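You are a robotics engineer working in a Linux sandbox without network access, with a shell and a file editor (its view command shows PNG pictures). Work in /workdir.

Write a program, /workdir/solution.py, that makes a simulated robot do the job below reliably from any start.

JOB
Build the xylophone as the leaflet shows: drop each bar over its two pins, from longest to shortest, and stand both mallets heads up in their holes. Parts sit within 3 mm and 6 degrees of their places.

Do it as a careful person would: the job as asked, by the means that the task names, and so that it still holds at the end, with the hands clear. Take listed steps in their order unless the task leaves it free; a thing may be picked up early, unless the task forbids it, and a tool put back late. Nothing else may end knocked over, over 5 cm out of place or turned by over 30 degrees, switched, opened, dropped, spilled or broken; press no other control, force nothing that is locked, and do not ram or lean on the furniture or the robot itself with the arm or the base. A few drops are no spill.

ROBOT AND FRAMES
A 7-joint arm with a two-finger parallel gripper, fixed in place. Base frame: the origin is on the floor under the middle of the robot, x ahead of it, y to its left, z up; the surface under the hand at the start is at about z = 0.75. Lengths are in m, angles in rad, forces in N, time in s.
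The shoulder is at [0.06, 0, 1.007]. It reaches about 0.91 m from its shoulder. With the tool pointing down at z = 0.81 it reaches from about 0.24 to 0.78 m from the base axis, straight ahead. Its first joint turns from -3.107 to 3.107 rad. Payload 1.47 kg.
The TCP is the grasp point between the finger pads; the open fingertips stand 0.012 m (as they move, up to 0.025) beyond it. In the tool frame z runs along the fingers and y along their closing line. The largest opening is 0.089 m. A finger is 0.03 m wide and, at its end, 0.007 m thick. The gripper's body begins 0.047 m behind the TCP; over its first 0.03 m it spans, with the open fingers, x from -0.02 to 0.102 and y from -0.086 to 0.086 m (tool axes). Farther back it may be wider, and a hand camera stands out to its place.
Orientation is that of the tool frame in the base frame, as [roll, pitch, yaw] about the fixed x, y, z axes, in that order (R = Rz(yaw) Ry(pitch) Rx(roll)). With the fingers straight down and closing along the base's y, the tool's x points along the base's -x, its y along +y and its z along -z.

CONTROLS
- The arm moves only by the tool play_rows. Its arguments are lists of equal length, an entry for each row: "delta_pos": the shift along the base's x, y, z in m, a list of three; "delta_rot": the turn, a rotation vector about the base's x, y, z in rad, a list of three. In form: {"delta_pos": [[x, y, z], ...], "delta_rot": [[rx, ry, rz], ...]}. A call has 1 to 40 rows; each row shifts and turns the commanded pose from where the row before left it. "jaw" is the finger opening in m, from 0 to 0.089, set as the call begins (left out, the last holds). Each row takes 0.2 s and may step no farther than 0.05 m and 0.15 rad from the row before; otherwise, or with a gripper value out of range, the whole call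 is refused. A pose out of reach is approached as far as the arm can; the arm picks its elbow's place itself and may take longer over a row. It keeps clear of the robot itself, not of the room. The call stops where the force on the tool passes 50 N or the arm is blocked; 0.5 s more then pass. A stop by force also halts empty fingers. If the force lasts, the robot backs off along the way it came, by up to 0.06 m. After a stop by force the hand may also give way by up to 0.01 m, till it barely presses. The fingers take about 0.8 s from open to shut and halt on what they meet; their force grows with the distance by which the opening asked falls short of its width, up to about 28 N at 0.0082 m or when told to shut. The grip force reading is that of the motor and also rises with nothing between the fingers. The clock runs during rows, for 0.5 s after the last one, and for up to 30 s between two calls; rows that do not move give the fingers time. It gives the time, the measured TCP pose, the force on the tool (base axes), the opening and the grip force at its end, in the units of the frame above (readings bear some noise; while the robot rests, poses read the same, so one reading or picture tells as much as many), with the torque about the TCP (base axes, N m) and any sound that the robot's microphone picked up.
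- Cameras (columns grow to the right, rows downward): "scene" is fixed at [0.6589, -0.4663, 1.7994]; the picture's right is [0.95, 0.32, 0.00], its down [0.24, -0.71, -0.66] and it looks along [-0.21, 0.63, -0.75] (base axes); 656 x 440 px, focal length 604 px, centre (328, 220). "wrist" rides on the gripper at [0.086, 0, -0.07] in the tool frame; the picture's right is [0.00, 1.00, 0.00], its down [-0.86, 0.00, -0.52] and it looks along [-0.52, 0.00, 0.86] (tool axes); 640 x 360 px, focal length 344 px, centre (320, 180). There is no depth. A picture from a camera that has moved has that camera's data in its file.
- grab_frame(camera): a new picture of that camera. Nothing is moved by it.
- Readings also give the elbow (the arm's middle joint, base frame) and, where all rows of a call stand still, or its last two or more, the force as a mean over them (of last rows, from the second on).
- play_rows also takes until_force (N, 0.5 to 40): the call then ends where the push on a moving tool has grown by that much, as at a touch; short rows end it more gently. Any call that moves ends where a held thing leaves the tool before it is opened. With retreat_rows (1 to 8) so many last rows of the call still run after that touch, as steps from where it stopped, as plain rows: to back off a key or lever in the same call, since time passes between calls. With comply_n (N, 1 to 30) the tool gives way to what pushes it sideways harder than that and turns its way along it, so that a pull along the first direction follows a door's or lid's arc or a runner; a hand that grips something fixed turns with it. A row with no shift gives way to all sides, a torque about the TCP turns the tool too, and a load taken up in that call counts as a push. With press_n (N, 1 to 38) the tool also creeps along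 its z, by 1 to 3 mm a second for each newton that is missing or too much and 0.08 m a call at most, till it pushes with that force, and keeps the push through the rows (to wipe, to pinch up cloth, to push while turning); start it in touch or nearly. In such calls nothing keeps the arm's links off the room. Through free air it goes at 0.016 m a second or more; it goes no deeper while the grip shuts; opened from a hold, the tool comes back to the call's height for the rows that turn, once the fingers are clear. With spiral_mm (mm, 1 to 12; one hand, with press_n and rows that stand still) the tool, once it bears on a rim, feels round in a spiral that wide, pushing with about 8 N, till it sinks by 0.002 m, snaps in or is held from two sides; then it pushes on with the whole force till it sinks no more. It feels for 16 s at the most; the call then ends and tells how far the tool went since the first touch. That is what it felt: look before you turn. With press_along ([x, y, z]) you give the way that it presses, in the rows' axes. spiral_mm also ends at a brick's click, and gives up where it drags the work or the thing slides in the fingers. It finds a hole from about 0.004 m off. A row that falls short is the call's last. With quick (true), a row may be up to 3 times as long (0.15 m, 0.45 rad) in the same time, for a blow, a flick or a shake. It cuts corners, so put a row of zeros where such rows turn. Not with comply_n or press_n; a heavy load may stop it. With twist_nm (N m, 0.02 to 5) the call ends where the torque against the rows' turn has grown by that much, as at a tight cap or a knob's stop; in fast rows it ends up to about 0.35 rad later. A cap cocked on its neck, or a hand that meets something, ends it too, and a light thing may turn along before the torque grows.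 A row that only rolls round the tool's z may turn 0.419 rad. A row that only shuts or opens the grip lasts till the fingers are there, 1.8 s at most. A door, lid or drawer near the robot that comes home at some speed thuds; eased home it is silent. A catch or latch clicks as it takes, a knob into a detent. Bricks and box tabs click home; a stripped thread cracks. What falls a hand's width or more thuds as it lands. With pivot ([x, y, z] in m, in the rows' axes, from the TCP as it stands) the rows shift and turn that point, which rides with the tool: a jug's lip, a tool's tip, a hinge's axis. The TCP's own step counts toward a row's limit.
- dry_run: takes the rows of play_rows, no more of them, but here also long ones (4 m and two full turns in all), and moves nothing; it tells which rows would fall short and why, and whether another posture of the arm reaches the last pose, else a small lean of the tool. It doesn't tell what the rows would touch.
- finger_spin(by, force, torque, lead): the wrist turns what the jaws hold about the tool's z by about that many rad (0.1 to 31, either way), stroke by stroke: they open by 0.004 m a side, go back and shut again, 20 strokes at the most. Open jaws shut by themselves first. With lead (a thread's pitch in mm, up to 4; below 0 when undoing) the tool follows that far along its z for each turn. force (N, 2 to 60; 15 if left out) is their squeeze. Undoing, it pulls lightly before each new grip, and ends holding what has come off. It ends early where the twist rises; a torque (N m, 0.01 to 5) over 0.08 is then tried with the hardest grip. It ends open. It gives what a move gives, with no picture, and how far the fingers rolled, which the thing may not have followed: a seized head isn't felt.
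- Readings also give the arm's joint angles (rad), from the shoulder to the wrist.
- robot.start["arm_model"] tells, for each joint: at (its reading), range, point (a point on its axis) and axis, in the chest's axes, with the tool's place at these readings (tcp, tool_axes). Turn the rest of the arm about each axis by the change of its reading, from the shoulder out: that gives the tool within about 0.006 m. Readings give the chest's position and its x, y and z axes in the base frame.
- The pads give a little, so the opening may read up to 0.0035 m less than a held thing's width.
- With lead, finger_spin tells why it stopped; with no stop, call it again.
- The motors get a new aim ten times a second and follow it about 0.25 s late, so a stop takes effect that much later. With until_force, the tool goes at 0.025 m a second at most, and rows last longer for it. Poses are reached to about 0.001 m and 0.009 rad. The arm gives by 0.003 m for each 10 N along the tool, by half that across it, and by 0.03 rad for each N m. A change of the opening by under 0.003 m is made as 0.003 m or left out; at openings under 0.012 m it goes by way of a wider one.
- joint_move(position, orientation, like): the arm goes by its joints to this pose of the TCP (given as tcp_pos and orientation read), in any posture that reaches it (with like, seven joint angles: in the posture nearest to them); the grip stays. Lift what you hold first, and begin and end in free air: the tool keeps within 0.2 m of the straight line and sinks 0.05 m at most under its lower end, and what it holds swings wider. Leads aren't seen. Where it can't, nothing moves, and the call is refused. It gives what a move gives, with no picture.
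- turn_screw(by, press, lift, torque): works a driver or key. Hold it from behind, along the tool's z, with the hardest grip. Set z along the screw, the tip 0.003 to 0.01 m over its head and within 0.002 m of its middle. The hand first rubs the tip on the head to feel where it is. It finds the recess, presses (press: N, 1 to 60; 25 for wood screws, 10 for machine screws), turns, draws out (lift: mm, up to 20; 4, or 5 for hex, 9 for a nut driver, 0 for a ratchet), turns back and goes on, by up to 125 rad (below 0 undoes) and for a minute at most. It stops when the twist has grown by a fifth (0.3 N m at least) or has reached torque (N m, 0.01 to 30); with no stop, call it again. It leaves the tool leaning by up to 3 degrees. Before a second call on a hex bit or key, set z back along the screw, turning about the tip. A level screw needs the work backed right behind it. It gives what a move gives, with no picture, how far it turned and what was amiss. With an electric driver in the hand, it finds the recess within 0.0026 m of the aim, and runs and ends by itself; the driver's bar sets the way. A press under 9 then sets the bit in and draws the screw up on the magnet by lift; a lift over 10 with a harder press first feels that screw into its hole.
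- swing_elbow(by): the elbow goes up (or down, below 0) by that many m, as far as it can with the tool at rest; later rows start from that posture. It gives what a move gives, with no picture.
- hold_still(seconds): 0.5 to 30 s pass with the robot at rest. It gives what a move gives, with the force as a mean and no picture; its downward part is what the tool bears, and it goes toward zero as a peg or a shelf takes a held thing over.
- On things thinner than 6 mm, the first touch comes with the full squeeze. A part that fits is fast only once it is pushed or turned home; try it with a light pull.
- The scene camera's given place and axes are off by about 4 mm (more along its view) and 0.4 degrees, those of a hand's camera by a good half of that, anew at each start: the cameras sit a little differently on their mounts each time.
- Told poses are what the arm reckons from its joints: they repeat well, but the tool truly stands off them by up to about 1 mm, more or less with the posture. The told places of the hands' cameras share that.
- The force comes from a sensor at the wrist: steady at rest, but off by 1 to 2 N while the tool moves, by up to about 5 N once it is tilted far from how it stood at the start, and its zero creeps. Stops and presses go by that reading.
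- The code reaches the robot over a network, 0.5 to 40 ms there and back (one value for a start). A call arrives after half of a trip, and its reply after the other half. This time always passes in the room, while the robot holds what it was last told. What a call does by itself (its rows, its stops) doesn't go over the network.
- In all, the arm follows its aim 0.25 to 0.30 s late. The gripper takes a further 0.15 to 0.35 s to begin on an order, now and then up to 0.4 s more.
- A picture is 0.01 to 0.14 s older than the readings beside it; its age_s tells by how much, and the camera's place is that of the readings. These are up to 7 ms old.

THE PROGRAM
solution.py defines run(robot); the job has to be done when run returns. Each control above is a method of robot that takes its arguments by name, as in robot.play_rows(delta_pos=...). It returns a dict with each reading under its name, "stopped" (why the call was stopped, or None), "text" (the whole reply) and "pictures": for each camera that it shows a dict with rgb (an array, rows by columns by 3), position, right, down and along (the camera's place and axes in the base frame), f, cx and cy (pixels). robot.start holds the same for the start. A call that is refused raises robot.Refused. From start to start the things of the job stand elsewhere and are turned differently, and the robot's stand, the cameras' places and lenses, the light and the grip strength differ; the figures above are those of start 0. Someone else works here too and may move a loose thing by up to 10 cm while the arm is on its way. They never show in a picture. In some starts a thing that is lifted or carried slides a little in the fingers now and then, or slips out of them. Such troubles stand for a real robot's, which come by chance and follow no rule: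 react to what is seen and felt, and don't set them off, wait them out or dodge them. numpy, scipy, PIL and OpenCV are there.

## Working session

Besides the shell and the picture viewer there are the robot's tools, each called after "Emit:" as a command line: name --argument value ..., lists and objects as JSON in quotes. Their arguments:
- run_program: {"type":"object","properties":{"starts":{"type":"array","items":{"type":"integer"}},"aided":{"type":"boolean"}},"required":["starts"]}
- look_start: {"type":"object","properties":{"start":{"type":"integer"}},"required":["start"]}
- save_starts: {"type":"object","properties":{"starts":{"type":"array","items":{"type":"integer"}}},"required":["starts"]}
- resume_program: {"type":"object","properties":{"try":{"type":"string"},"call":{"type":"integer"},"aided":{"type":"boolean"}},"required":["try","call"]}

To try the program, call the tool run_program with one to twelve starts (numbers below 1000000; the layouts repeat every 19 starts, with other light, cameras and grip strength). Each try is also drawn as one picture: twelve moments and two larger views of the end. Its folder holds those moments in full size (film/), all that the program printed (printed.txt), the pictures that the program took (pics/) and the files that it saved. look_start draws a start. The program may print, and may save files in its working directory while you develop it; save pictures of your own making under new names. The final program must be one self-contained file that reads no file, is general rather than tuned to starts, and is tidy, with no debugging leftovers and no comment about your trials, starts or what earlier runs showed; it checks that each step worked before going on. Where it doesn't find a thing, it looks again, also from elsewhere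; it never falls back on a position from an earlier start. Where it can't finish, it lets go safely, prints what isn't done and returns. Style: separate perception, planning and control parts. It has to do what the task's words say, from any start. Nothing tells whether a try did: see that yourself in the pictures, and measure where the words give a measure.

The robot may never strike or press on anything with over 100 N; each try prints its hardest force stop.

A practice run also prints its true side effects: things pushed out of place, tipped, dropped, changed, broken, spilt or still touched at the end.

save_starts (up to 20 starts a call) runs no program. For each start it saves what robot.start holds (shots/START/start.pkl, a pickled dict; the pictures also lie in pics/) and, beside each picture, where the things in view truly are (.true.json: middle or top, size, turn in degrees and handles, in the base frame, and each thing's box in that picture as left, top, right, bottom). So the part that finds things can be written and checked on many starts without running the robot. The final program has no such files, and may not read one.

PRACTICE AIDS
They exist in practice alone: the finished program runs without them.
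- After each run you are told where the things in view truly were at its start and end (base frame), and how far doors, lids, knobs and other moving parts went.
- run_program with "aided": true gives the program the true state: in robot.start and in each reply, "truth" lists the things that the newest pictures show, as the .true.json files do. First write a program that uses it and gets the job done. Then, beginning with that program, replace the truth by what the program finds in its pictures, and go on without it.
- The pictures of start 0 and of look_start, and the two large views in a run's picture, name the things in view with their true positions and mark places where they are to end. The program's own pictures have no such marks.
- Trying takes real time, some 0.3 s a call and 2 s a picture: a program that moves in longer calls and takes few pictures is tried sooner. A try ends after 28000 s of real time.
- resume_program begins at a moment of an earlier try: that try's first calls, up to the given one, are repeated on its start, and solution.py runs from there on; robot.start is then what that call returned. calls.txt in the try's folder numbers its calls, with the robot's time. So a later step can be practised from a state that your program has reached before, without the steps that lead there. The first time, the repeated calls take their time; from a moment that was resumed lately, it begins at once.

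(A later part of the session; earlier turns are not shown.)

View /workdir/runs/023_start40017/film.png

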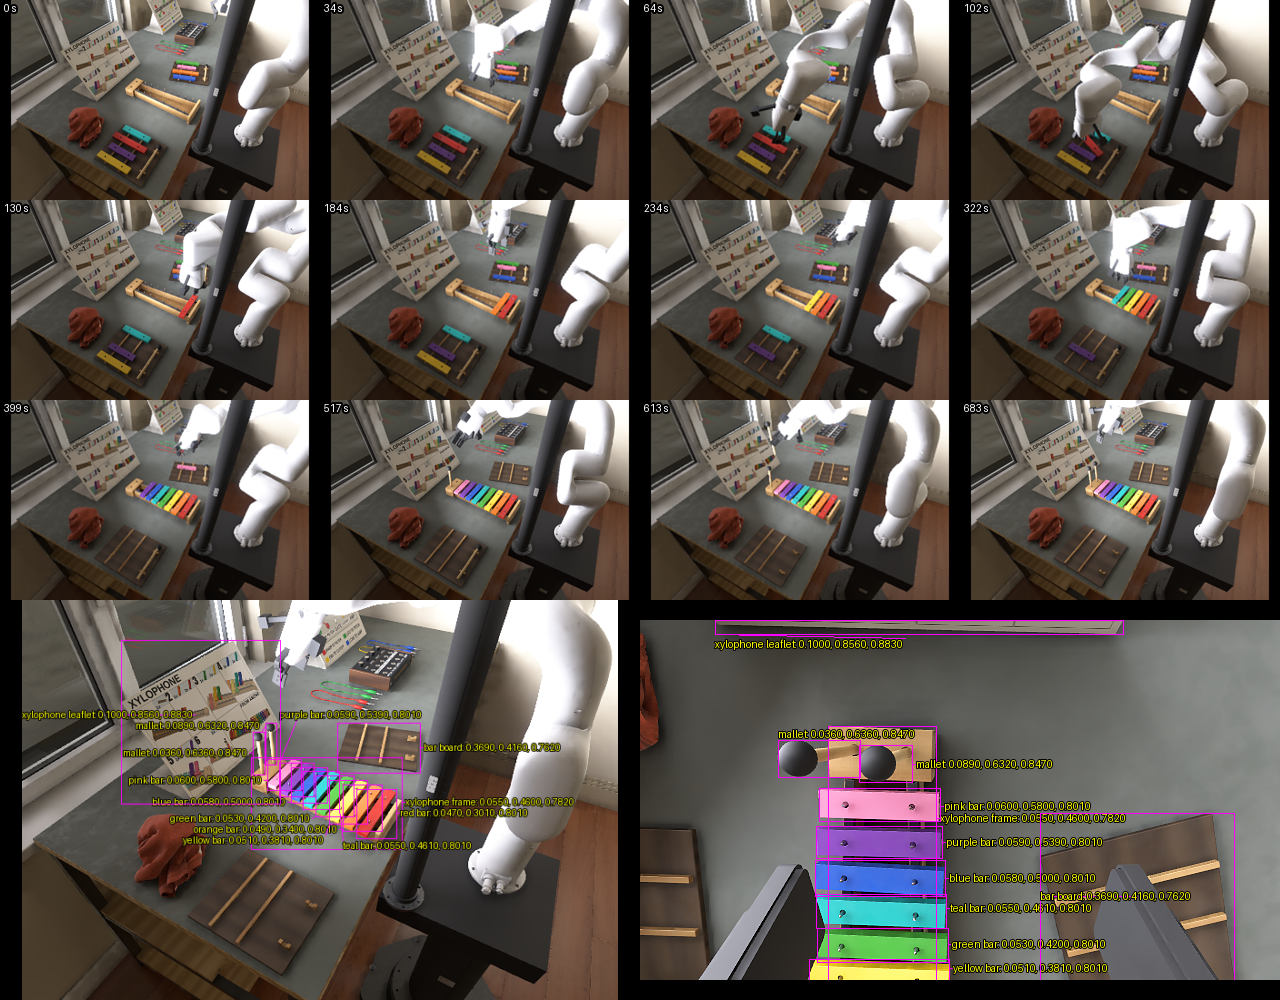

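```bash
cd /workdir && sed -n 900,1480p solution.py
```

```text
    pose = fit_pose(MALLET, expected, [view], (0.002, 0.002, 0.001, 1e-4, 0.012, 0.02), (5, 4, 3, 2, 2))
    if sure(support(MALLET, pose, [view])):
        return pose
    steps = pad_slides(expected.local(tool.place(0.012 * Z)), np.arange(-0.02, 0.021, 0.0015),
                       (0,), np.arange(-0.4, 0.41, 0.05))
    pose, shares = search_pose(MALLET, expected, [view], steps, (0.005, 0.002, 0.005, 1e-4, 0.06, 0.02))
    return pose if sure(shares) else None


def held_part(view, model, expected, tool):
    return held_mallet(expected, view, tool) if model is MALLET else held_bar(model, expected, view, tool)


def still_there(view, model, pose):
    """The pose of a loose part as a near view shows it, or None if it has gone from there."""
    now = fit_pose(model, pose, [view], (0.002, 0.002, 0.0005, 0.01, 0.01, 0.02), (5, 4, 3, 2))
    return now if support(model, now, [view], 1.8)["all"] > 0.5 else None


def with_tip_at_height(mallet, view, z, tool):
    """The held mallet's pose once a touch has told the height of its tip."""
    eye = view.camera.t
    tip = eye + (mallet.t - eye) * (z - eye[2]) / (mallet.t[2] - eye[2])
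    pinched = mallet.place(mallet.local(tool.t) * X)
    return Pose(axes_along(tip - pinched, mallet.R[:, 2]), tip)


def socket_centre(view, expected):
    """The middle of a socket's rim, which lies near the expected point and at its height."""
    pose = fit_pose(SOCKET, Pose(t=expected), [view], (0.004, 0.004) + (1e-5,) * 4, (8, 5, 3, 2, 2))
    return pose.t if support(SOCKET, pose, [view]).get("socket", 0) > 0.5 else expected


def standing_mallet(views, stand):
    """The pose of a mallet that stands in its socket, leaning as far as that allows; and its support."""
    angles = np.arange(-0.06, 0.061, 0.015)
    leans = (np.r_[0, 0, 0, 0, pitch, yaw] for pitch, yaw in itertools.product(angles, angles))
    pose, _ = search_pose(MALLET, stand, views, leans, (0.003, 0.001, 0.001, 1e-4, 0.03, 0.03))
    return pose, support(MALLET, pose, views, 1.3)


def lean_of(views, stand):
    """How far the head of a standing mallet is off upright, as a vector."""
    pose, _ = standing_mallet(views, stand)
    return (pose.place(MALLET.HEAD) - stand.place(MALLET.HEAD)) * (1, 1, 0)


def is_at(model, pose, place):
    """Whether a measured pose is that of a part in its place; a single view tells heights roughly."""
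    shift = pose.place(model.MIDDLE) - place.place(model.MIDDLE)
    cosine = pose.R[:, 0] @ place.R[:, 0]
    if model is MALLET:
        return cosine > np.cos(0.1) and np.linalg.norm(shift) < 0.008
    return abs(cosine) > np.cos(0.06) and pose.tilt < 0.08 and np.all(np.abs(shift) < (0.0035, 0.0035, 0.0045))


def shows_in_place(view, model, place):
    """Whether the view shows a bar on its seat, or a mallet in its socket."""
    if model is MALLET:
        pose, shares = standing_mallet([view], place)
        seen = shares.get("shaft", 0) > 0.68 and shares.get("head", 0) > 0.5
    else:
        pose = fit_pose(model, place, [view], (0.003, 0.003, 0.002, 0.02, 0.05, 0.05), (5, 4, 3, 2, 2))
        shares = support(model, pose, [view])
        seen = shares.get("side", 0) > 0.65 and shares.get("end", 1) > 0.45
    return seen and is_at(model, pose, place)


def bare_places(view, centre):
    """Level poses on bare table with room for a part and the fingers, the nearest first."""
    top = TopView(view, TABLE_Z, 0.004, centre, 0.35)
    image, light = cv2.GaussianBlur(top.image, None, 0.8), top.lightness()
    tint = image / (image.sum(-1, keepdims=True) + 1)
    grey = top.valid & (hue_and_saturation(image)[1] < 0.25) & (image.max(-1) > 50)
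    if not grey.any():
        return []
    busy = top.masked((cv2.morphologyEx(light, cv2.MORPH_GRADIENT, np.ones((3, 3))) > 0.22)
                      | (np.abs(tint - np.median(tint[grey], axis=0)).sum(-1) > 0.07)
                      | (np.abs(light - np.median(light[grey])) > 0.4), 1.0)
    points = top.point(np.stack(np.indices(busy.shape)[::-1], -1))
    nearness = top.masked(1 - np.linalg.norm(points[..., :2] - centre[:2], axis=-1))
    terms = [(nearness, lambda x, y: np.hypot(x, y) < 0.01, 1.0),
             (busy, lambda x, y: (np.abs(x) < 0.1) & (np.abs(y) < 0.04), -8.0)]
    return [pose for score, pose in top.match(terms, 0.11, 12, 0.04, 6, full_circle=False) if score > 0.55]


# =============================================================================
# Planning
# =============================================================================

SAFE_Z = 1.05           # the hand passes over everything on the table
CARRY_Z = 0.885         # a bar in the hand passes over the pins

# A way for the tool: poses up to free air, the pose and posture of a move by the joints, if any, poses from there on.
Way = namedtuple("Way", "kind before halt after")


def steps_through(start, poses, step=0.045):
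    """Poses on straight lines through the given ones, no farther apart than a row may go."""
    steps = []
    for pose in poses:
        shift, rotation = pose.t - start.t, turn_vector(pose.R @ start.R.T)
        count = int(np.ceil(max(np.linalg.norm(shift) / step, np.linalg.norm(rotation) / 0.14) - 0.01))
        steps += [Pose(turn(share * rotation) @ start.R, start.t + share * shift)
                  for share in np.linspace(0, 1, count + 1)[1:]]
        start = pose if count else start
    return steps


class Reach:
    """The arm's kinematics: which poses it reaches, and by which way."""

    STRETCH = 0.642         # from the shoulder to the wrist, a little short of a straight arm
    INNER = 0.6             # swings from place to place stay within this radius
    MAST = (-0.1025, 0.17)  # the post on the robot's own stand
    MAST_RADIUS, LINK_RADIUS, SHOULDER_RADIUS = 0.02, 0.045, 0.065
    ELBOW_SWINGS = (0.0, 0.12, -0.12, 0.16, 0.19)

    def __init__(self, start):
        model = start["arm_model"]
        self.at, self.range = np.array(model["at"]), np.array(model["range"])
        chest = Pose(np.transpose(start["chest axes"]), start["chest position"])
        self.points, self.axes = chest.place(model["point"]), unit(np.array(model["axis"]) @ chest.R.T)
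        self.home = tool_pose(start)
        self.shoulder = self.points[0]
        self.heads = []     # those of the standing mallets, which the forearm has to pass
        self.solved = {}

    def bearing(self, point):
        return heading(point - self.shoulder)

    def radius(self, point):
        return np.linalg.norm((point - self.shoulder)[:2])

    def outward(self, point):
        return unit((point - self.shoulder) * (1, 1, 0))

    def covers(self, point):
        """Whether a point lies in the work area: not on the robot's stand, behind it or out of reach."""
        return 0.24 < self.radius(point) < 0.95 and abs(self.bearing(point)) < 2.6

    # ---- postures ----

    def forward(self, joints):
        """The tool's pose, and a point and the direction of each joint's axis."""
        moved, points, axes = Pose(), [], []
        for point, axis, R in zip(self.points, self.axes, turn(self.axes * (joints - self.at)[:, None])):
            points.append(moved.place(point))
            axes.append(moved.R @ axis)
            moved = moved @ Pose(R, point - R @ point)
        return moved @ self.home, np.array(points), np.array(axes)

    def converge(self, joints, tool, aside=None):
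        """The joint angles near these that give the tool's pose, or None.

        The elbow ends so far to the right of upright, or else where the least motion takes it.
        """
        for _ in range(25):
            pose, points, axes = self.forward(joints)
            jacobian = np.c_[np.cross(axes, pose.t - points), 0.3 * axes].T
            error = np.r_[tool.t - pose.t, 0.3 * turn_vector(tool.R @ pose.R.T)]
            if aside == 0:
                jacobian, error = np.vstack([jacobian, 0.3 * (np.arange(7) == 2)]), np.r_[error, -0.3 * joints[2]]
            elif aside:
                right = np.cross(self.outward(points[5]), Z)
                jacobian = np.vstack([jacobian, np.cross(axes, points[3] - points) @ right * (np.arange(7) < 3)])
                error = np.r_[error, aside - (points[3] - self.shoulder) @ right]
            if np.linalg.norm(error) < 5e-4:
                stretch = np.linalg.norm(points[5] - points[1])
                return joints if stretch < self.STRETCH + 0.004 * (aside is None) else None
            step = jacobian.T @ np.linalg.solve(jacobian @ jacobian.T + 1e-4 * np.eye(len(error)), error)
            joints = joints + step / max(1, np.abs(step).max() / 0.5)
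        return None

    def posture(self, tool, aside):
        """The joint angles for a pose with the elbow so far to the right of upright, or None."""
        bearing = self.bearing(backed_off(tool, 0.2).t)
        twist = wrap(bearing - tool_angles(tool.R)[0])
        guess = (bearing - 5 * aside, 0.3 + 4 * abs(aside), 6 * aside, 1.7, 0, 1.1, twist)
        joints = self.converge(np.array(guess), tool, aside)
        return None if joints is None or abs(joints[4]) > 2.0 else np.r_[joints[:6], wrap(joints[6])]

    def joints(self, tool):
        """The joint angles for a pose, or None. The elbow is upright unless it has to give room."""
        key = np.round(np.r_[tool.t, tool.R.ravel(), len(self.heads)], 3).tobytes()
        if key not in self.solved:
            self.solved[key] = None
            for aside in self.ELBOW_SWINGS:
                joints = self.posture(tool, aside)
                if joints is None and not aside:
                    break
                if joints is not None and self.ease(joints) >= 1:
                    self.solved[key] = joints
                    break
        return self.solved[key]

    def ease(self, joints):
        """How much room a posture leaves round the arm and in its joints: 1 is ample, 0 the least."""
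        pose, points, _ = self.forward(joints)
        hand, radii = pose.place(Hand.BALLS[:, :3]), Hand.BALLS[:, 3]
        links = np.vstack([np.linspace(points[k], points[k + 2], 10) for k in (1, 3)] + [points[6]])
        trunk = np.vstack([np.linspace(at_z(self.shoulder, TABLE_Z), self.shoulder, 8), np.linspace(*points[1:3], 8)])
        to_mast = min(np.linalg.norm(links[:, :2] - self.MAST, axis=1).min() - self.LINK_RADIUS,
                      (np.linalg.norm(hand[:, :2] - self.MAST, axis=1) - radii).min()) - self.MAST_RADIUS
        to_trunk = (np.linalg.norm(hand - trunk[:, None], axis=2) - radii).min() - self.SHOULDER_RADIUS
        to_ends = min((joints - self.range[:, 0]).min(), (self.range[:, 1] - joints).min())
        aside = abs((points[3] - self.shoulder) @ np.cross(self.outward(points[5]), Z))
        to_heads = min([np.linalg.norm(links - head, axis=1).min() for head in self.heads] + [1.0])
        return min((to_mast - 0.015) / 0.028, (to_trunk - 0.015) / 0.025, (to_heads - 0.07) / 0.025,
                   np.interp(to_ends, (-0.35, 0, 0.1), (-0.4, 0.3, 1)), (0.29 - aside) / 0.09)

    def strain(self, *tools):
        """A cost for the posture at these poses: the last joint near its end, the wrist or the elbow straight."""
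        cost = 0.0
        for tool in tools:
            joints = self.joints(tool)
            if joints is None:
                return np.inf
            cost = max(cost, 0.1 * abs(joints[6]) + 3 * ramp(abs(joints[6]), 2.4, 3.1)
                       + 2 * ramp(joints[5], 0.35, 0.1) + ramp(joints[3], 0.85, 0.65))
        return cost

    def best(self, options):
        """Of (cost, poses to reach, plan) options, the plan with the least cost and strain."""
        best, least = None, np.inf
        for cost, tools, plan in sorted(options, key=lambda option: option[0]):
            if cost >= least:
                break
            total = cost + self.strain(*tools)
            if total < least:
                best, least = plan, total
        return best

    # ---- ways ----

    def raised(self, tool, z):
        """The pose lifted to at least z, and shifted as far as the arm needs for that."""
        lifted, out = tool.shifted(max(0.0, z - tool.t[2]) * Z), self.outward(tool.t)
        if self.joints(lifted) is not None:
            return lifted
        ways = [-out] if self.radius(tool.t) > 0.55 else [out, np.cross(out, Z), -out, np.cross(Z, out)]
        shifted = (lifted.shifted(by * way) for by in np.arange(0.015, 0.25, 0.015) for way in ways)
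        return next((pose for pose in shifted if self.joints(pose) is not None), lifted)

    def climb(self, tool, z):
        """Poses from this one up to z, as straight as the arm allows."""
        count = int(np.ceil(max(0.0, z - tool.t[2]) / 0.09))
        return [tool] + [self.raised(tool, height) for height in np.linspace(tool.t[2], z, count + 1)[1:]]

    def route(self, start, twist, goal, z):
        """Poses from start to goal: up to z, round the base without overturning the last joint, down."""
        if np.linalg.norm((goal.t - start.t)[:2]) + 0.1 * np.linalg.norm(start.offset(goal)[3:]) < 0.01:
            return steps_through(start, [goal])
        up, down = self.climb(start, z), self.climb(goal, z)[::-1]
        first, last = (np.r_[self.bearing(pose.t), min(self.INNER, self.radius(pose.t)), pose.t[2], tool_angles(pose.R)]
                       for pose in (up[-1], down[0]))
        goal_joints = self.joints(goal)
        goal_twist = wrap(last[0] - last[3]) if goal_joints is None else goal_joints[6]
        yaw = first[3] + last[0] - first[0] - (goal_twist - twist)
        last[3] = yaw + wrap(last[3] - yaw)
        change = np.abs(last - first)
        count = 1 + int(max((self.INNER * change[0] + change[1] + change[2]) / 0.04, change[3:].sum() / 0.13))
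        swing = [Pose(tool_axes(*angles), at_z(self.shoulder + radius * turn(bearing * Z)[:, 0], height))
                 for bearing, radius, height, *angles in np.linspace(first, last, count + 1)]
        if change[0] + change[3:].sum() < 0.6:
            swing = steps_through(up[-1], down[:1])[:-1]
        return steps_through(start, up + [self.raised(pose, z) for pose in swing] + down)

    def trouble(self, joints, poses):
        """A cost for following the poses from this posture; it is infinite where the arm would fall short."""
        cost, ease = 0.0, self.ease(joints)
        least = min(-0.3, ease - 0.1)
        for pose in poses:
            before, joints = joints, self.converge(joints, pose)
            ease = -np.inf if joints is None else self.ease(joints)
            if ease < least:
                return np.inf
            cost += max(0.0, 1 - ease) ** 2 + ramp(np.abs(joints - before).max(), 0.4, 0.9)
        return cost + 4 * max(0.0, 1 - ease)

    def way(self, start, joints, goal, z, onward, barred):
        """The easiest way to the goal and the poses onward from it that isn't of a barred kind, or None.

        If need be, it halts in free air to swing the elbow.
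        """
        direct, onward = self.route(start, joints[6], goal, z), steps_through(goal, onward, 0.025)
        best, least = Way(None, [], None, direct), self.trouble(joints, direct + onward) - 1.0
        ahead = np.clip(self.bearing(start.t), -1.4, 1.4)
        front = Pose(tool_axes(ahead), at_z(self.shoulder + 0.42 * turn(ahead * Z)[:, 0], SAFE_Z))
        detours = (start, start, 0), (front, front, 1), (front, goal, 6), (start, goal, 8)
        for detour, (stop, halt, extra) in enumerate(detours):
            if least <= extra:
                break
            if stop.t[2] < SAFE_Z - 0.005:
                stop = self.raised(stop, SAFE_Z)
            before, halt = self.route(start, joints[6], stop, SAFE_Z), self.raised(halt, SAFE_Z)
            cost = extra + self.trouble(joints, before)
            for aside in self.ELBOW_SWINGS:
                posture = self.posture(halt, aside) if cost < least and (detour, aside) not in barred else None
                if posture is not None and self.ease(posture) >= 1:
                    after = self.route(halt, posture[6], goal, z)
                    total = cost + self.trouble(posture, after + onward)
                    if total < least:
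                        best, least = Way((detour, aside), before, (halt, posture), after), total
        return best if least < np.inf else None

    def swing(self, joints, tool, posture):
        """(Pose, posture) stops for a move by the joints, so that the tool keeps its height on the way."""
        stops = []
        for between in np.linspace(joints, posture, 2 + int(np.abs(posture - joints).max() / 0.8))[1:-1]:
            pose, points, axes = self.forward(between)
            lift = np.cross(axes, pose.t - points)[:, 2]
            between = between + lift * max(0.0, SAFE_Z - pose.t[2]) / (lift @ lift)
            stops.append((self.forward(between)[0], between))
        return stops + [(tool, posture)]


def tool_pose(reading):
    return Pose(Rotation.from_euler("xyz", reading["orientation"]).as_matrix(), reading["tcp_pos"])


def looking_at(target, yaw, pitch, distance, aside=0.0):
    """The tool pose from which the wrist camera sees the target at that distance."""
    axes = tool_axes(yaw, pitch)
    return Pose(axes, target - axes @ Hand.CAMERA.place((aside, -0.13 * distance, distance)))


def look_pose(reach, target, distance, aside=0.0, lowest=0.0):
    """A reachable pose that looks down on the target, with the TCP no lower than `lowest`; or None."""
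    if not reach.covers(target):
        return None
    pitches = (0.35, 0.5, 0.65, 0.8, 0.95, 0.1, -0.15) if reach.radius(target) > 0.34 else (0.1, -0.15, 0.35)
    for swing, pitch in itertools.product((0, 0.6, 1.2), pitches):
        for farther in np.arange(0, 0.3, 0.02):
            tool = looking_at(target, reach.bearing(target) + swing, pitch, distance + farther, aside)
            if tool.t[2] >= lowest:
                break
        if reach.radius(tool.t) > 0.23 and reach.joints(tool) is not None:
            return tool
    return None


def plan_order(reach, frame):
    """The slots in the leaflet's order; of the sockets the far one comes first, to be out of the way."""
    return SLOTS[:len(BARS)] + sorted(SLOTS[len(BARS):], key=lambda slot: -reach.radius(frame.place(slot.pose.t)))


def hand_points(jaw):
    """Points on the fingers, and on the rest of the hand."""
    return (np.vstack([box.points(0.008) for box in Hand.fingers(jaw)]),
            np.vstack([box.points(0.02) for box in Hand.BODY]))


def clearance(points, obstacles):
    return min([box.distance(points).min() for box in obstacles] + [0.1])


def near(obstacles, point, within):
    return [box for box in obstacles if box.distance(point) < within]


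Grasp = namedtuple("Grasp", "tool jaw depth")      # depth: how far the fingertips go down the part's sides
APPROACH, LEAST_DEPTH = 0.05, 0.004


def backed_off(tool, by=APPROACH):
    return tool.shifted(-by * tool.R[:, 2])


def fingertips(tool):
    return tool.place(Hand.tip(0.0) * Z)


def grasp_options(candidates, obstacles, shunned):
    """Turns (cost, grasp) candidates into options; they cost more if tight, or within a shunned (point, radius)."""
    points = {}
    for cost, grasp in candidates:
        if grasp.jaw not in points:
            points[grasp.jaw] = hand_points(grasp.jaw)
        fingers, body = (np.vstack([grasp.tool.place(part), backed_off(grasp.tool).place(part)])
                         for part in points[grasp.jaw])
        room = clearance(fingers, near(obstacles, grasp.tool.t, 0.07))
        body_room = min(clearance(body, obstacles), body[:, 2].min() - LYING_Z - 0.012)
        if room > -0.001 and body_room > 0.002:
            again = sum(np.linalg.norm((fingertips(grasp.tool) - point)[:2]) < radius for point, radius in shunned)
            yield (cost + 4 * ramp(room, 0.003, -0.001) + 2 * ramp(body_room, 0.015, 0.002) + 3 * again,
                   (grasp.tool, backed_off(grasp.tool)), grasp)


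def sunk(axes, point, floor, jaw, depth, normal):
    """The tool over a point, its fingertips `depth` past it but above the floor; and the depth left."""
    corners = np.array([(x, 0, Hand.tip(0.0)) for x in (-0.015, 0.015)]) @ axes.T
    way, slope = axes[:, 2], -axes[:, 2] @ normal
    full = (depth + (corners @ normal).min()) / slope
    allowed = min(full, (floor - min(Hand.lowest(Pose(axes, point), gap) for gap in (jaw, jaw / 2))) / way[2])
    return Pose(axes, point + allowed * way), depth - (full - allowed) * slope


def plan_bar_grasp(reach, bar, pose, obstacles, shunned, twists):
    """Across the bar near its middle, square to it unless reach or room forbid that.

    With a twist the closing fingers turn the bar on the spot.
    """
    floor = solids_at(bar, pose)[0].points(1.0)[:, 2].min() + 0.0008
    pitches = (0, 0.15, 0.3, 0.42, 0.54, 0.66, -0.2)
    places = (-0.008, -0.019, -0.03, -0.045, 0.005, 0.018, 0.03, 0.007 - bar.length / 2)
    candidates = []
    for flip, twist in itertools.product((0, np.pi), twists):
        lying = pose.nudged(np.r_[0, 0, 0, 0, 0, flip])
        roll = np.arcsin(lying.R[2, 1])
        if abs(roll) < 0.07:        # less than a picture tells
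            lying = lying.nudged(np.r_[0, 0, 0, -roll, 0, 0])
        skews = [0.0] + ([-roll * share for share in (0.35, 0.7, 1.0)] if abs(roll) > 0.15 else [-0.15, 0.15])
        for skew, pitch, along, gap in itertools.product(skews, pitches, places, (0.012, 0.005)):
            axes = lying.R @ turn(skew * X) @ tool_axes(twist, pitch)
            width = (bar.WIDTH * np.cos(skew) + bar.THICKNESS * abs(np.sin(skew))) / np.cos(twist)
            jaw = round(width + 0.03 * abs(np.tan(twist)) + gap, 4)
            centre = lying.place((along, -bar.THICKNESS / 2 * np.tan(skew), 0))
            tool, depth = sunk(axes, centre, floor, jaw, 0.011, lying.R @ turn(skew * X)[:, 2])
            if depth > LEAST_DEPTH:
                cost = (2 * abs(pitch) + 40 * abs(along + 0.008) + 3 * (skew != 0) + 4 * abs(skew) + 3 * abs(twist)
                        + 300 * (0.011 - depth) + 0.3 * (gap < 0.01))
                candidates.append((cost, Grasp(tool, jaw, depth)))
    return reach.best(grasp_options(candidates, near(obstacles, pose.t, 0.25), shunned))


def plan_mallet_grasp(reach, pose, obstacles, shunned, any_way):
    """Mid-shaft with the hand leaning over the head, so that it leans as far the other way at the socket.

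    Taken any way, the mallet is only fit to be laid elsewhere.
    """
    floor = max(pose.place(MALLET.HEAD)[2] - MALLET.HEAD_RADIUS - 0.003, TABLE_Z + 0.0005)
    lying = Pose(axes_along(pose.R[:, 0]), pose.t)
    yaws, pitches = ((0, np.pi), (0, 0.25, -0.25, 0.5)) if any_way else ((0,), (0.8, 0.7, 0.6, 0.9))
    candidates = []
    for spin, yaw, pitch, from_tip, jaw in itertools.product(
            (0, -0.2, 0.2, -0.4, 0.4), yaws, pitches, (0.1, 0.09, 0.11, 0.08), (0.026, 0.018)):
        spun = lying.nudged(np.r_[0, 0, 0, spin, 0, 0])
        pinched = lying.place(-(from_tip - 0.015 * (not any_way)) * X)
        tool, depth = sunk(spun.R @ tool_axes(yaw, pitch), pinched, floor, jaw, 0.015, spun.R[:, 2])
        margin = 1.0 if any_way else Hand.view_margin(tool.local(pose.t))
        if depth > LEAST_DEPTH and margin > Hand.LEAST_MARGIN + 0.02:
            cost = (3 * abs(spin) + 4 * abs(pitch - pitches[0]) + 30 * abs(from_tip - 0.1) + 0.3 * (jaw < 0.02)
                    + 2 * ramp(margin, 0.17, 0.07) + 200 * (0.015 - depth))
            candidates.append((cost, Grasp(tool, jaw, depth)))
    return reach.best(grasp_options(candidates, near(obstacles, pose.t, 0.35), shunned))


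def plan_grasp(reach, model, pose, obstacles, shunned):
    if model is MALLET:
        return (plan_mallet_grasp(reach, pose, obstacles, shunned, any_way=False)
                or plan_mallet_grasp(reach, pose, obstacles, shunned, any_way=True))
    return (plan_bar_grasp(reach, model, pose, obstacles, shunned, twists=(0,))
            or plan_bar_grasp(reach, model, pose, obstacles, shunned, twists=(-0.3, 0.3, -0.6, 0.6)))


def squared(model, in_hand):
    """A part's pose in the hand once the pads have centred it and turned it square to them."""
    centre = model.solids[0].pose.t
    square = Pose(axes_along(in_hand.R[:, 0] * (1, 0, 1), -Z))
    return square.shifted(in_hand.place(centre) * (1, 0, 1) - square.place(centre))


# Where an insertion is tried, from the measured place.
TRIAL_OFFSETS = 0.0012 * np.array([0 * X, 0 * X, X, -X, Y, -Y, 0 * X])


def plan_bar_place(reach, seat, in_hand, obstacles):
    """Which way round the bar goes down: the seat's pose for it."""
    body = hand_points(Bar.WIDTH)[1]
    options = []
    for goal in (seat, seat.nudged(np.r_[0, 0, 0, 0, 0, np.pi])):
        tool = goal @ in_hand.inverse()
        room = clearance(tool.place(body), obstacles)
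        if room > 0:
            options.append((3 * ramp(room, 0.01, 0), (tool, tool.shifted(0.035 * Z)), goal))
    return reach.best(options)


def release_height(tool, seat):
    """How far over its seat a bar is let go, so that the fingers stay out of the narrow gaps."""
    return np.clip(seat.t[2] - 0.003 - Hand.lowest(tool, Bar.WIDTH), 0, 0.013)


def plan_mallet_place(reach, stand, in_hand, obstacles):
    """From which side the hand stands the mallet up: the stand's pose for it.

    The hand stays on the robot's side of the socket, where the room is known to be free.
    """
    points = np.vstack(hand_points(0.03))
    options = []
    for spin in np.radians(np.arange(0, 360, 10)):
        goal = stand.nudged(np.r_[0, 0, 0, spin, 0, 0])
        tool = goal @ in_hand.inverse()
        away = backed_off(tool, 0.07)
        sweep = [pose.shifted(up * Z) for pose in (tool, away) for up in (0, 0.04, 0.08, 0.12)]
        room = min(clearance(pose.place(points), obstacles) for pose in sweep)
        leaning_out = -unit(tool.R[:, 2] * (1, 1, 0)) @ reach.outward(stand.t)
        if room > 0.003:
            options.append((3 * ramp(room, 0.02, 0.003) + 5 * ramp(leaning_out, -0.4, 0.6),
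                            (tool, away, tool.shifted(0.1 * Z)), goal))
    return reach.best(options)


def plan_righting(reach, head, lean):
    """The tool pose at which the fingertips close on a mallet's head along its lean."""
    options = []
    for side, pitch, roll in itertools.product((-1, 1), (0, 0.25, -0.25, 0.5, -0.5), (0, 0.2, -0.2, 0.35, -0.35)):
        axes = tool_axes(heading(lean) + side * np.pi / 2, pitch, roll)
        tool = Pose(axes, head - (Hand.tip(0.03) - 0.005) * axes[:, 2])
        options.append((abs(pitch) + 3 * abs(roll), (tool, backed_off(tool, 0.03)), tool))
    return reach.best(options)


def plan_place(reach, model, place, in_hand, obstacles):
    return (plan_mallet_place if model is MALLET else plan_bar_place)(reach, place, in_hand, obstacles)


def plan_lay_down(reach, places, model, in_hand, obstacles):
    """The tool pose that lays a part where it is easy to take. A bar on edge is tipped, so that it falls flat."""
    points = np.vstack(hand_points(0.045))
    height, rolls = (0.026, (-0.65, 0.65)) if isinstance(model, BarOnEdge) else (Bar.THICKNESS, (0,))
    options = []
    for place, flip, roll in itertools.product(places, (0, np.pi), rolls):
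        lying = place.nudged(np.r_[0, 0, height, 0, 0, flip])
        tool = lying @ Pose(turn(roll * X)) @ Pose(t=-model.MIDDLE) @ in_hand.inverse()
        handy = (0.3 < reach.radius(place.t) < 0.66 and reach.bearing(place.t) < 1.9
                 and lying.R[:, 0] @ reach.outward(place.t) > -0.3)
        if handy and clearance(tool.place(points), obstacles) > 0.005:
            options.append((5 * abs(reach.radius(place.t) - 0.47), (tool, tool.shifted(0.1 * Z)), tool))
    return reach.best(options)


# =============================================================================
# Control
# =============================================================================

class Setback(Exception):
    """A step didn't work out; it may be tried again."""


class Arm:
    """Moves the tool and takes pictures; keeps track of the commanded pose and of the load."""

    def __init__(self, robot):
        self.robot, self.reading = robot, robot.start
        self.setbacks = (Setback, robot.Refused, np.linalg.LinAlgError)
        self.reach = Reach(robot.start)
        self.aim = self.pose
        self.mount_error = Pose()
        self.load = None        # the model of what the fingers hold
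        self.in_hand = Pose()   # its pose in the tool frame

    @property
    def pose(self):
        return tool_pose(self.reading)

    @property
    def jaw(self):
        return self.reading["grip_width"]

    @property
    def joints(self):
        return np.array(self.reading["joint angles"])

    @property
    def load_pose(self):
        return self.pose @ self.in_hand

    @load_pose.setter
    def load_pose(self, pose):
        self.in_hand = self.pose.inverse() @ pose

    def load_solids(self):
        return solids_at(self.load, self.load_pose) if self.load else []

    def tool_for(self, load_pose):
        return load_pose @ self.in_hand.inverse()

    def check_load(self):
```

Emit:
run_program --starts '[40018,40019,40020,40021,40022,40023,40024]'

```text
start 40018: the program ran to its end; ended at 545 s after 351 calls; force stops 0; side effects: none; picture: runs/024_start40018/film.png
truly, at the start (base frame, m): xylophone frame middle [0.463, -0.008, 0.782], turned 141.0 degrees; red bar middle [0.444, 0.303, 0.771], turned -93.0 degrees; orange bar middle [0.448, -0.306, 0.771], turned -90.0 degrees; yellow bar middle [0.45, 0.409, 0.771], turned -93.0 degrees; green bar middle [0.516, -0.446, 0.762], turned -79.0 degrees; teal bar middle [0.441, 0.25, 0.771], turned -93.0 degrees; blue bar middle [0.448, -0.253, 0.771], turned -90.0 degrees; purple bar middle [0.447, 0.356, 0.771], turned -93.0 degrees; pink bar middle [0.448, -0.359, 0.771], turned -90.0 degrees; mallet middle [0.324, 0.34, 0.774], turned -3.0 degrees; mallet middle [0.326, -0.33, 0.774], turned 0.0 degrees; xylophone leaflet middle [0.803, -0.049, 0.883], turned -93.0 degrees
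truly, at the end (base frame, m): xylophone frame middle [0.463, -0.008, 0.782], turned 141.0 degrees; red bar middle [0.589, -0.108, 0.801], turned -39.0 degrees; orange bar middle [0.557, -0.083, 0.801], turned -38.0 degrees; yellow bar middle [0.526, -0.058, 0.801], turned -39.0 degrees; green bar middle [0.495, -0.033, 0.801], turned -39.0 degrees; teal bar middle [0.463, -0.008, 0.801], turned -39.0 degrees; blue bar middle [0.432, 0.017, 0.801], turned -38.0 degrees; purple bar middle [0.401, 0.041, 0.801], turned -38.0 degrees; pink bar middle [0.369, 0.067, 0.801], turned -39.0 degrees; mallet middle [0.343, 0.121, 0.847], turned 132.0 degrees; mallet middle [0.312, 0.081, 0.847], turned -108.0 degrees; bar board middle [0.418, 0.331, 0.762], turned -94.0 degrees
finding the frame: done
red bar: done
orange bar: done
yellow bar: done
green bar: done
teal bar: done
blue bar: done
purple bar: done
pink bar: done
mallet 1: done
mallet 2: done
looking it over: done
setting the mallets upright: done
The xylophone is built.

start 40019: the program ran to its end; ended at 527 s after 332 calls; force stops 0; side effects: none; picture: runs/024_start40019/film.png
truly, at the start (base frame, m): xylophone frame middle [0.387, 0.457, 0.782], turned 95.0 degrees; red bar middle [0.182, 0.684, 0.771], turned -43.0 degrees; orange bar middle [0.626, 0.257, 0.771], turned -52.0 degrees; yellow bar middle [0.105, 0.756, 0.771], turned -43.0 degrees; green bar middle [0.691, 0.174, 0.771], turned -52.0 degrees; teal bar middle [0.221, 0.647, 0.771], turned -43.0 degrees; blue bar middle [0.594, 0.3, 0.771], turned -52.0 degrees; purple bar middle [0.144, 0.72, 0.771], turned -43.0 degrees; pink bar middle [0.659, 0.216, 0.771], turned -52.0 degrees; mallet middle [0.077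, 0.615, 0.774], turned 47.0 degrees; mallet middle [0.544, 0.164, 0.774], turned 38.0 degrees
truly, at the end (base frame, m): xylophone frame middle [0.387, 0.457, 0.782], turned 95.0 degrees; red bar middle [0.399, 0.298, 0.801], turned -85.0 degrees; orange bar middle [0.397, 0.337, 0.801], turned -85.0 degrees; yellow bar middle [0.394, 0.377, 0.801], turned -85.0 degrees; green bar middle [0.39, 0.417, 0.801], turned -85.0 degrees; teal bar middle [0.387, 0.457, 0.801], turned -86.0 degrees; blue bar middle [0.384, 0.496, 0.801], turned -85.0 degrees; purple bar middle [0.381, 0.536, 0.801], turned -85.0 degrees; pink bar middle [0.377, 0.577, 0.801], turned -85.0 degrees; mallet middle [0.399, 0.633, 0.847], turned 176.0 degrees; mallet middle [0.347, 0.628, 0.847], turned 176.0 degrees; xylophone leaflet middle [0.694, 0.683, 0.883], turned -53.0 degrees; orange t-shirt middle [0.329, 0.851, 0.784], its own corners (two of the hem, then the upper outer ends) [[0.382, 0.91, 0.751], [0.341, 0.852, 0.751], [0.225, 0.88, 0.751], [0.411, 0.845, 0.751]], the middle of its top edge [0.264, 0.802, 0.76], 17% lying open; bar board middle [0.144, 0.681, 0.762], turned -43.0 degrees
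finding the frame: done
red bar: done
orange bar: done
yellow bar: done
green bar: done
teal bar: done
blue bar: done
purple bar: done
pink bar: done
mallet 1: done
mallet 2: done
looking it over: done
setting the mallets upright: done
The xylophone is built.

start 40020: the program ran to its end; ended at 629 s after 373 calls; force stops 0; side effects: none; picture: runs/024_start40020/film.png
truly, at the start (base frame, m): xylophone frame middle [0.4, 0.344, 0.782], turned -42.0 degrees; red bar middle [0.241, 0.604, 0.771], turned -45.0 degrees; orange bar middle [0.675, 0.171, 0.771], turned -45.0 degrees; yellow bar middle [0.167, 0.679, 0.771], turned -45.0 degrees; green bar middle [0.75, 0.096, 0.771], turned -45.0 degrees; teal bar middle [0.279, 0.567, 0.771], turned -45.0 degrees; blue bar middle [0.649, 0.266, 0.763], turned -44.0 degrees; purple bar middle [0.204, 0.642, 0.771], turned -45.0 degrees; pink bar middle [0.712, 0.133, 0.771], turned -45.0 degrees; mallet middle [0.134, 0.539, 0.774], turned 45.0 degrees; mallet middle [0.605, 0.068, 0.774], turned 45.0 degrees; bar board middle [0.674, 0.132, 0.762], turned -45.0 degrees
truly, at the end (base frame, m): xylophone frame middle [0.4, 0.344, 0.782], turned -42.0 degrees; red bar middle [0.28, 0.452, 0.801], turned -42.0 degrees; orange bar middle [0.31, 0.424, 0.801], turned -42.0 degrees; yellow bar middle [0.34, 0.398, 0.801], turned -42.0 degrees; green bar middle [0.37, 0.371, 0.801], turned -41.0 degrees; teal bar middle [0.4, 0.344, 0.801], turned -42.0 degrees; blue bar middle [0.429, 0.317, 0.801], turned -41.0 degrees; purple bar middle [0.459, 0.291, 0.801], turned -42.0 degrees; pink bar middle [0.488, 0.264, 0.801], turned -42.0 degrees; mallet middle [0.512, 0.208, 0.847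], turned -131.0 degrees; mallet middle [0.547, 0.247, 0.847], turned -101.0 degrees; bar board middle [0.674, 0.132, 0.762], turned -45.0 degrees
finding the frame: done
red bar: done
orange bar: done
yellow bar: done
green bar: done
teal bar: done
blue bar: done
purple bar: done
pink bar: done
mallet 2: done
mallet 1: done
looking it over: done
setting the mallets upright: done
The xylophone is built.

start 40021: the program ran to its end; ended at 642 s after 397 calls; force stops 0; side effects: none; picture: runs/024_start40021/film.png
truly, at the start (base frame, m): xylophone frame middle [0.397, 0.382, 0.782], turned -121.0 degrees; red bar middle [0.133, 0.597, 0.771], turned -38.0 degrees; orange bar middle [0.564, 0.198, 0.771], turned -53.0 degrees; yellow bar middle [0.049, 0.662, 0.771], turned -38.0 degrees; green bar middle [0.628, 0.113, 0.771], turned -53.0 degrees; teal bar middle [0.229, 0.54, 0.765], turned -138.0 degrees; blue bar middle [0.532, 0.248, 0.771], turned -62.0 degrees; purple bar middle [0.091, 0.63, 0.771], turned -38.0 degrees; pink bar middle [0.596, 0.155, 0.771], turned -53.0 degrees; mallet middle [0.035, 0.518, 0.774], turned 52.0 degrees; mallet middle [0.481, 0.104, 0.774], turned 37.0 degrees; bar board middle [0.557, 0.159, 0.762], turned -53.0 degrees
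truly, at the end (base frame, m): xylophone frame middle [0.397, 0.382, 0.782], turned -121.0 degrees; red bar middle [0.48, 0.518, 0.801], turned -122.0 degrees; orange bar middle [0.46, 0.484, 0.801], turned -121.0 degrees; yellow bar middle [0.438, 0.451, 0.801], turned -121.0 degrees; green bar middle [0.418, 0.416, 0.801], turned -122.0 degrees; teal bar middle [0.397, 0.382, 0.801], turned 59.0 degrees; blue bar middle [0.377, 0.349, 0.801], turned -122.0 degrees; purple bar middle [0.356, 0.314, 0.801], turned -122.0 degrees; pink bar middle [0.335, 0.279, 0.801], turned -120.0 degrees; mallet middle [0.285, 0.247, 0.847], turned 149.0 degrees; mallet middle [0.329, 0.22, 0.847], turned 150.0 degrees; bar board middle [0.557, 0.159, 0.762], turned -53.0 degrees
finding the frame: done
red bar: done
orange bar: done
yellow bar: done
green bar: done
teal bar: done
blue bar: done
purple bar: done
pink bar: done
mallet 2: done
mallet 1: done
looking it over: done
setting the mallets upright: done
The xylophone is built.

start 40022: the program ran to its end; ended at 545 s after 331 calls; force stops 0; side effects: none; picture: runs/024_start40022/film.png
truly, at the start (base frame, m): xylophone frame middle [0.45, 0.381, 0.782], turned -57.0 degrees; red bar middle [0.296, 0.655, 0.771], turned -45.0 degrees; orange bar middle [0.71, 0.206, 0.771], turned -45.0 degrees; yellow bar middle [0.221, 0.73, 0.771], turned -45.0 degrees; green bar middle [0.838, 0.134, 0.761], turned 129.0 degrees; teal bar middle [0.334, 0.618, 0.771], turned -45.0 degrees; blue bar middle [0.707, 0.283, 0.769], turned 131.0 degrees; purple bar middle [0.259, 0.693, 0.771], turned -45.0 degrees; pink bar middle [0.748, 0.169, 0.771], turned -45.0 degrees; mallet middle [0.189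, 0.589, 0.774], turned 45.0 degrees; mallet middle [0.64, 0.103, 0.774], turned 45.0 degrees; bar board middle [0.709, 0.168, 0.762], turned -45.0 degrees
truly, at the end (base frame, m): xylophone frame middle [0.45, 0.381, 0.782], turned -57.0 degrees; red bar middle [0.363, 0.515, 0.801], turned -57.0 degrees; orange bar middle [0.385, 0.482, 0.801], turned -57.0 degrees; yellow bar middle [0.407, 0.448, 0.801], turned -58.0 degrees; green bar middle [0.428, 0.414, 0.801], turned 123.0 degrees; teal bar middle [0.45, 0.381, 0.801], turned -58.0 degrees; blue bar middle [0.471, 0.348, 0.801], turned 123.0 degrees; purple bar middle [0.493, 0.314, 0.801], turned -56.0 degrees; pink bar middle [0.515, 0.28, 0.801], turned -57.0 degrees; mallet middle [0.523, 0.221, 0.847], turned -136.0 degrees; mallet middle [0.566, 0.25, 0.847], turned -106.0 degrees; bar board middle [0.708, 0.168, 0.762], turned -45.0 degrees
finding the frame: done
red bar: done
orange bar: done
yellow bar: done
green bar: done
teal bar: done
blue bar: done
purple bar: done
pink bar: done
mallet 2: done
mallet 1: done
looking it over: done
setting the mallets upright: done
The xylophone is built.

start 40023: the program ran to its end; ended at 600 s after 379 calls; force stops 0; side effects: none; picture: runs/024_start40023/film.png
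truly, at the start (base frame, m): xylophone frame middle [0.364, 0.43, 0.782], turned 44.0 degrees; red bar middle [0.147, 0.648, 0.771], turned -39.0 degrees; orange bar middle [0.569, 0.206, 0.771], turned -45.0 degrees; yellow bar middle [0.065, 0.716, 0.771], turned -39.0 degrees; green bar middle [0.644, 0.131, 0.771], turned -45.0 degrees; teal bar middle [0.188, 0.615, 0.771], turned -39.0 degrees; blue bar middle [0.54, 0.362, 0.76], turned 20.0 degrees; purple bar middle [0.106, 0.682, 0.771], turned -39.0 degrees; pink bar middle [0.606, 0.169, 0.771], turned -45.0 degrees; mallet middle [0.046, 0.573, 0.774], turned 51.0 degrees; mallet middle [0.499, 0.103, 0.774], turned 45.0 degrees; bar board middle [0.568, 0.168, 0.762], turned -45.0 degrees; xylophone leaflet middle [0.655, 0.639, 0.883], turned -38.0 degrees
truly, at the end (base frame, m): xylophone frame middle [0.364, 0.43, 0.782], turned 44.0 degrees; red bar middle [0.249, 0.319, 0.801], turned 44.0 degrees; orange bar middle [0.278, 0.346, 0.801], turned 43.0 degrees; yellow bar middle [0.307, 0.374, 0.801], turned 44.0 degrees; green bar middle [0.336, 0.401, 0.801], turned 43.0 degrees; teal bar middle [0.364, 0.43, 0.801], turned 44.0 degrees; blue bar middle [0.393, 0.457, 0.801], turned 43.0 degrees; purple bar middle [0.422, 0.485, 0.801], turned -136.0 degrees; pink bar middle [0.451, 0.512, 0.801], turned 45.0 degrees; mallet middle [0.508, 0.532, 0.847], turned -75.0 degrees; mallet middle [0.473, 0.568, 0.847], turned 165.0 degrees; xylophone leaflet middle [0.655, 0.639, 0.883], turned -38.0 degrees; bar board middle [0.568, 0.168, 0.762], turned -45.0 degrees
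finding the frame: done
red bar: done
orange bar: done
yellow bar: done
green bar: done
teal bar: done
blue bar: done
purple bar: it slipped out of the fingers
purple bar: done
pink bar: done
mallet 2: done
mallet 1: done
looking it over: done
setting the mallets upright: done
The xylophone is built.

start 40024: the program ran to its end; ended at 547 s after 340 calls; force stops 0; side effects: none; picture: runs/024_start40024/film.png
truly, at the start (base frame, m): xylophone frame middle [0.367, 0.42, 0.782], turned 7.0 degrees; red bar middle [0.117, 0.637, 0.771], turned -45.0 degrees; orange bar middle [0.569, 0.224, 0.771], turned -34.0 degrees; yellow bar middle [0.034, 0.723, 0.771], turned -41.0 degrees; green bar middle [0.656, 0.165, 0.771], turned -34.0 degrees; teal bar middle [0.192, 0.598, 0.768], turned -73.0 degrees; blue bar middle [0.525, 0.255, 0.771], turned -34.0 degrees; purple bar middle [0.08, 0.674, 0.771], turned -45.0 degrees; pink bar middle [0.613, 0.195, 0.771], turned -34.0 degrees; mallet middle [0.01, 0.572, 0.774], turned 45.0 degrees; mallet middle [0.519, 0.11, 0.774], turned 56.0 degrees
truly, at the end (base frame, m): xylophone frame middle [0.367, 0.42, 0.782], turned 7.0 degrees; red bar middle [0.208, 0.399, 0.801], turned 8.0 degrees; orange bar middle [0.248, 0.404, 0.801], turned 8.0 degrees; yellow bar middle [0.287, 0.409, 0.801], turned 7.0 degrees; green bar middle [0.328, 0.414, 0.801], turned 8.0 degrees; teal bar middle [0.366, 0.419, 0.801], turned 7.0 degrees; blue bar middle [0.407, 0.425, 0.801], turned 7.0 degrees; purple bar middle [0.446, 0.43, 0.801], turned 7.0 degrees; pink bar middle [0.485, 0.435, 0.801], turned 7.0 degrees; mallet middle [0.543, 0.416, 0.847], turned -91.0 degrees; mallet middle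 [0.536, 0.468, 0.847], turned -81.0 degrees; bar board middle [0.575, 0.187, 0.762], turned -34.0 degrees; red plug middle [0.78, 0.156, 0.757], turned 135.0 degrees; xylophone leaflet middle [0.633, 0.733, 0.883], turned -44.0 degrees
finding the frame: done
red bar: done
orange bar: done
yellow bar: done
green bar: done
teal bar: done
blue bar: done
purple bar: done
pink bar: done
mallet 2: done
mallet 1: done
looking it over: done
setting the mallets upright: done
The xylophone is built.
```

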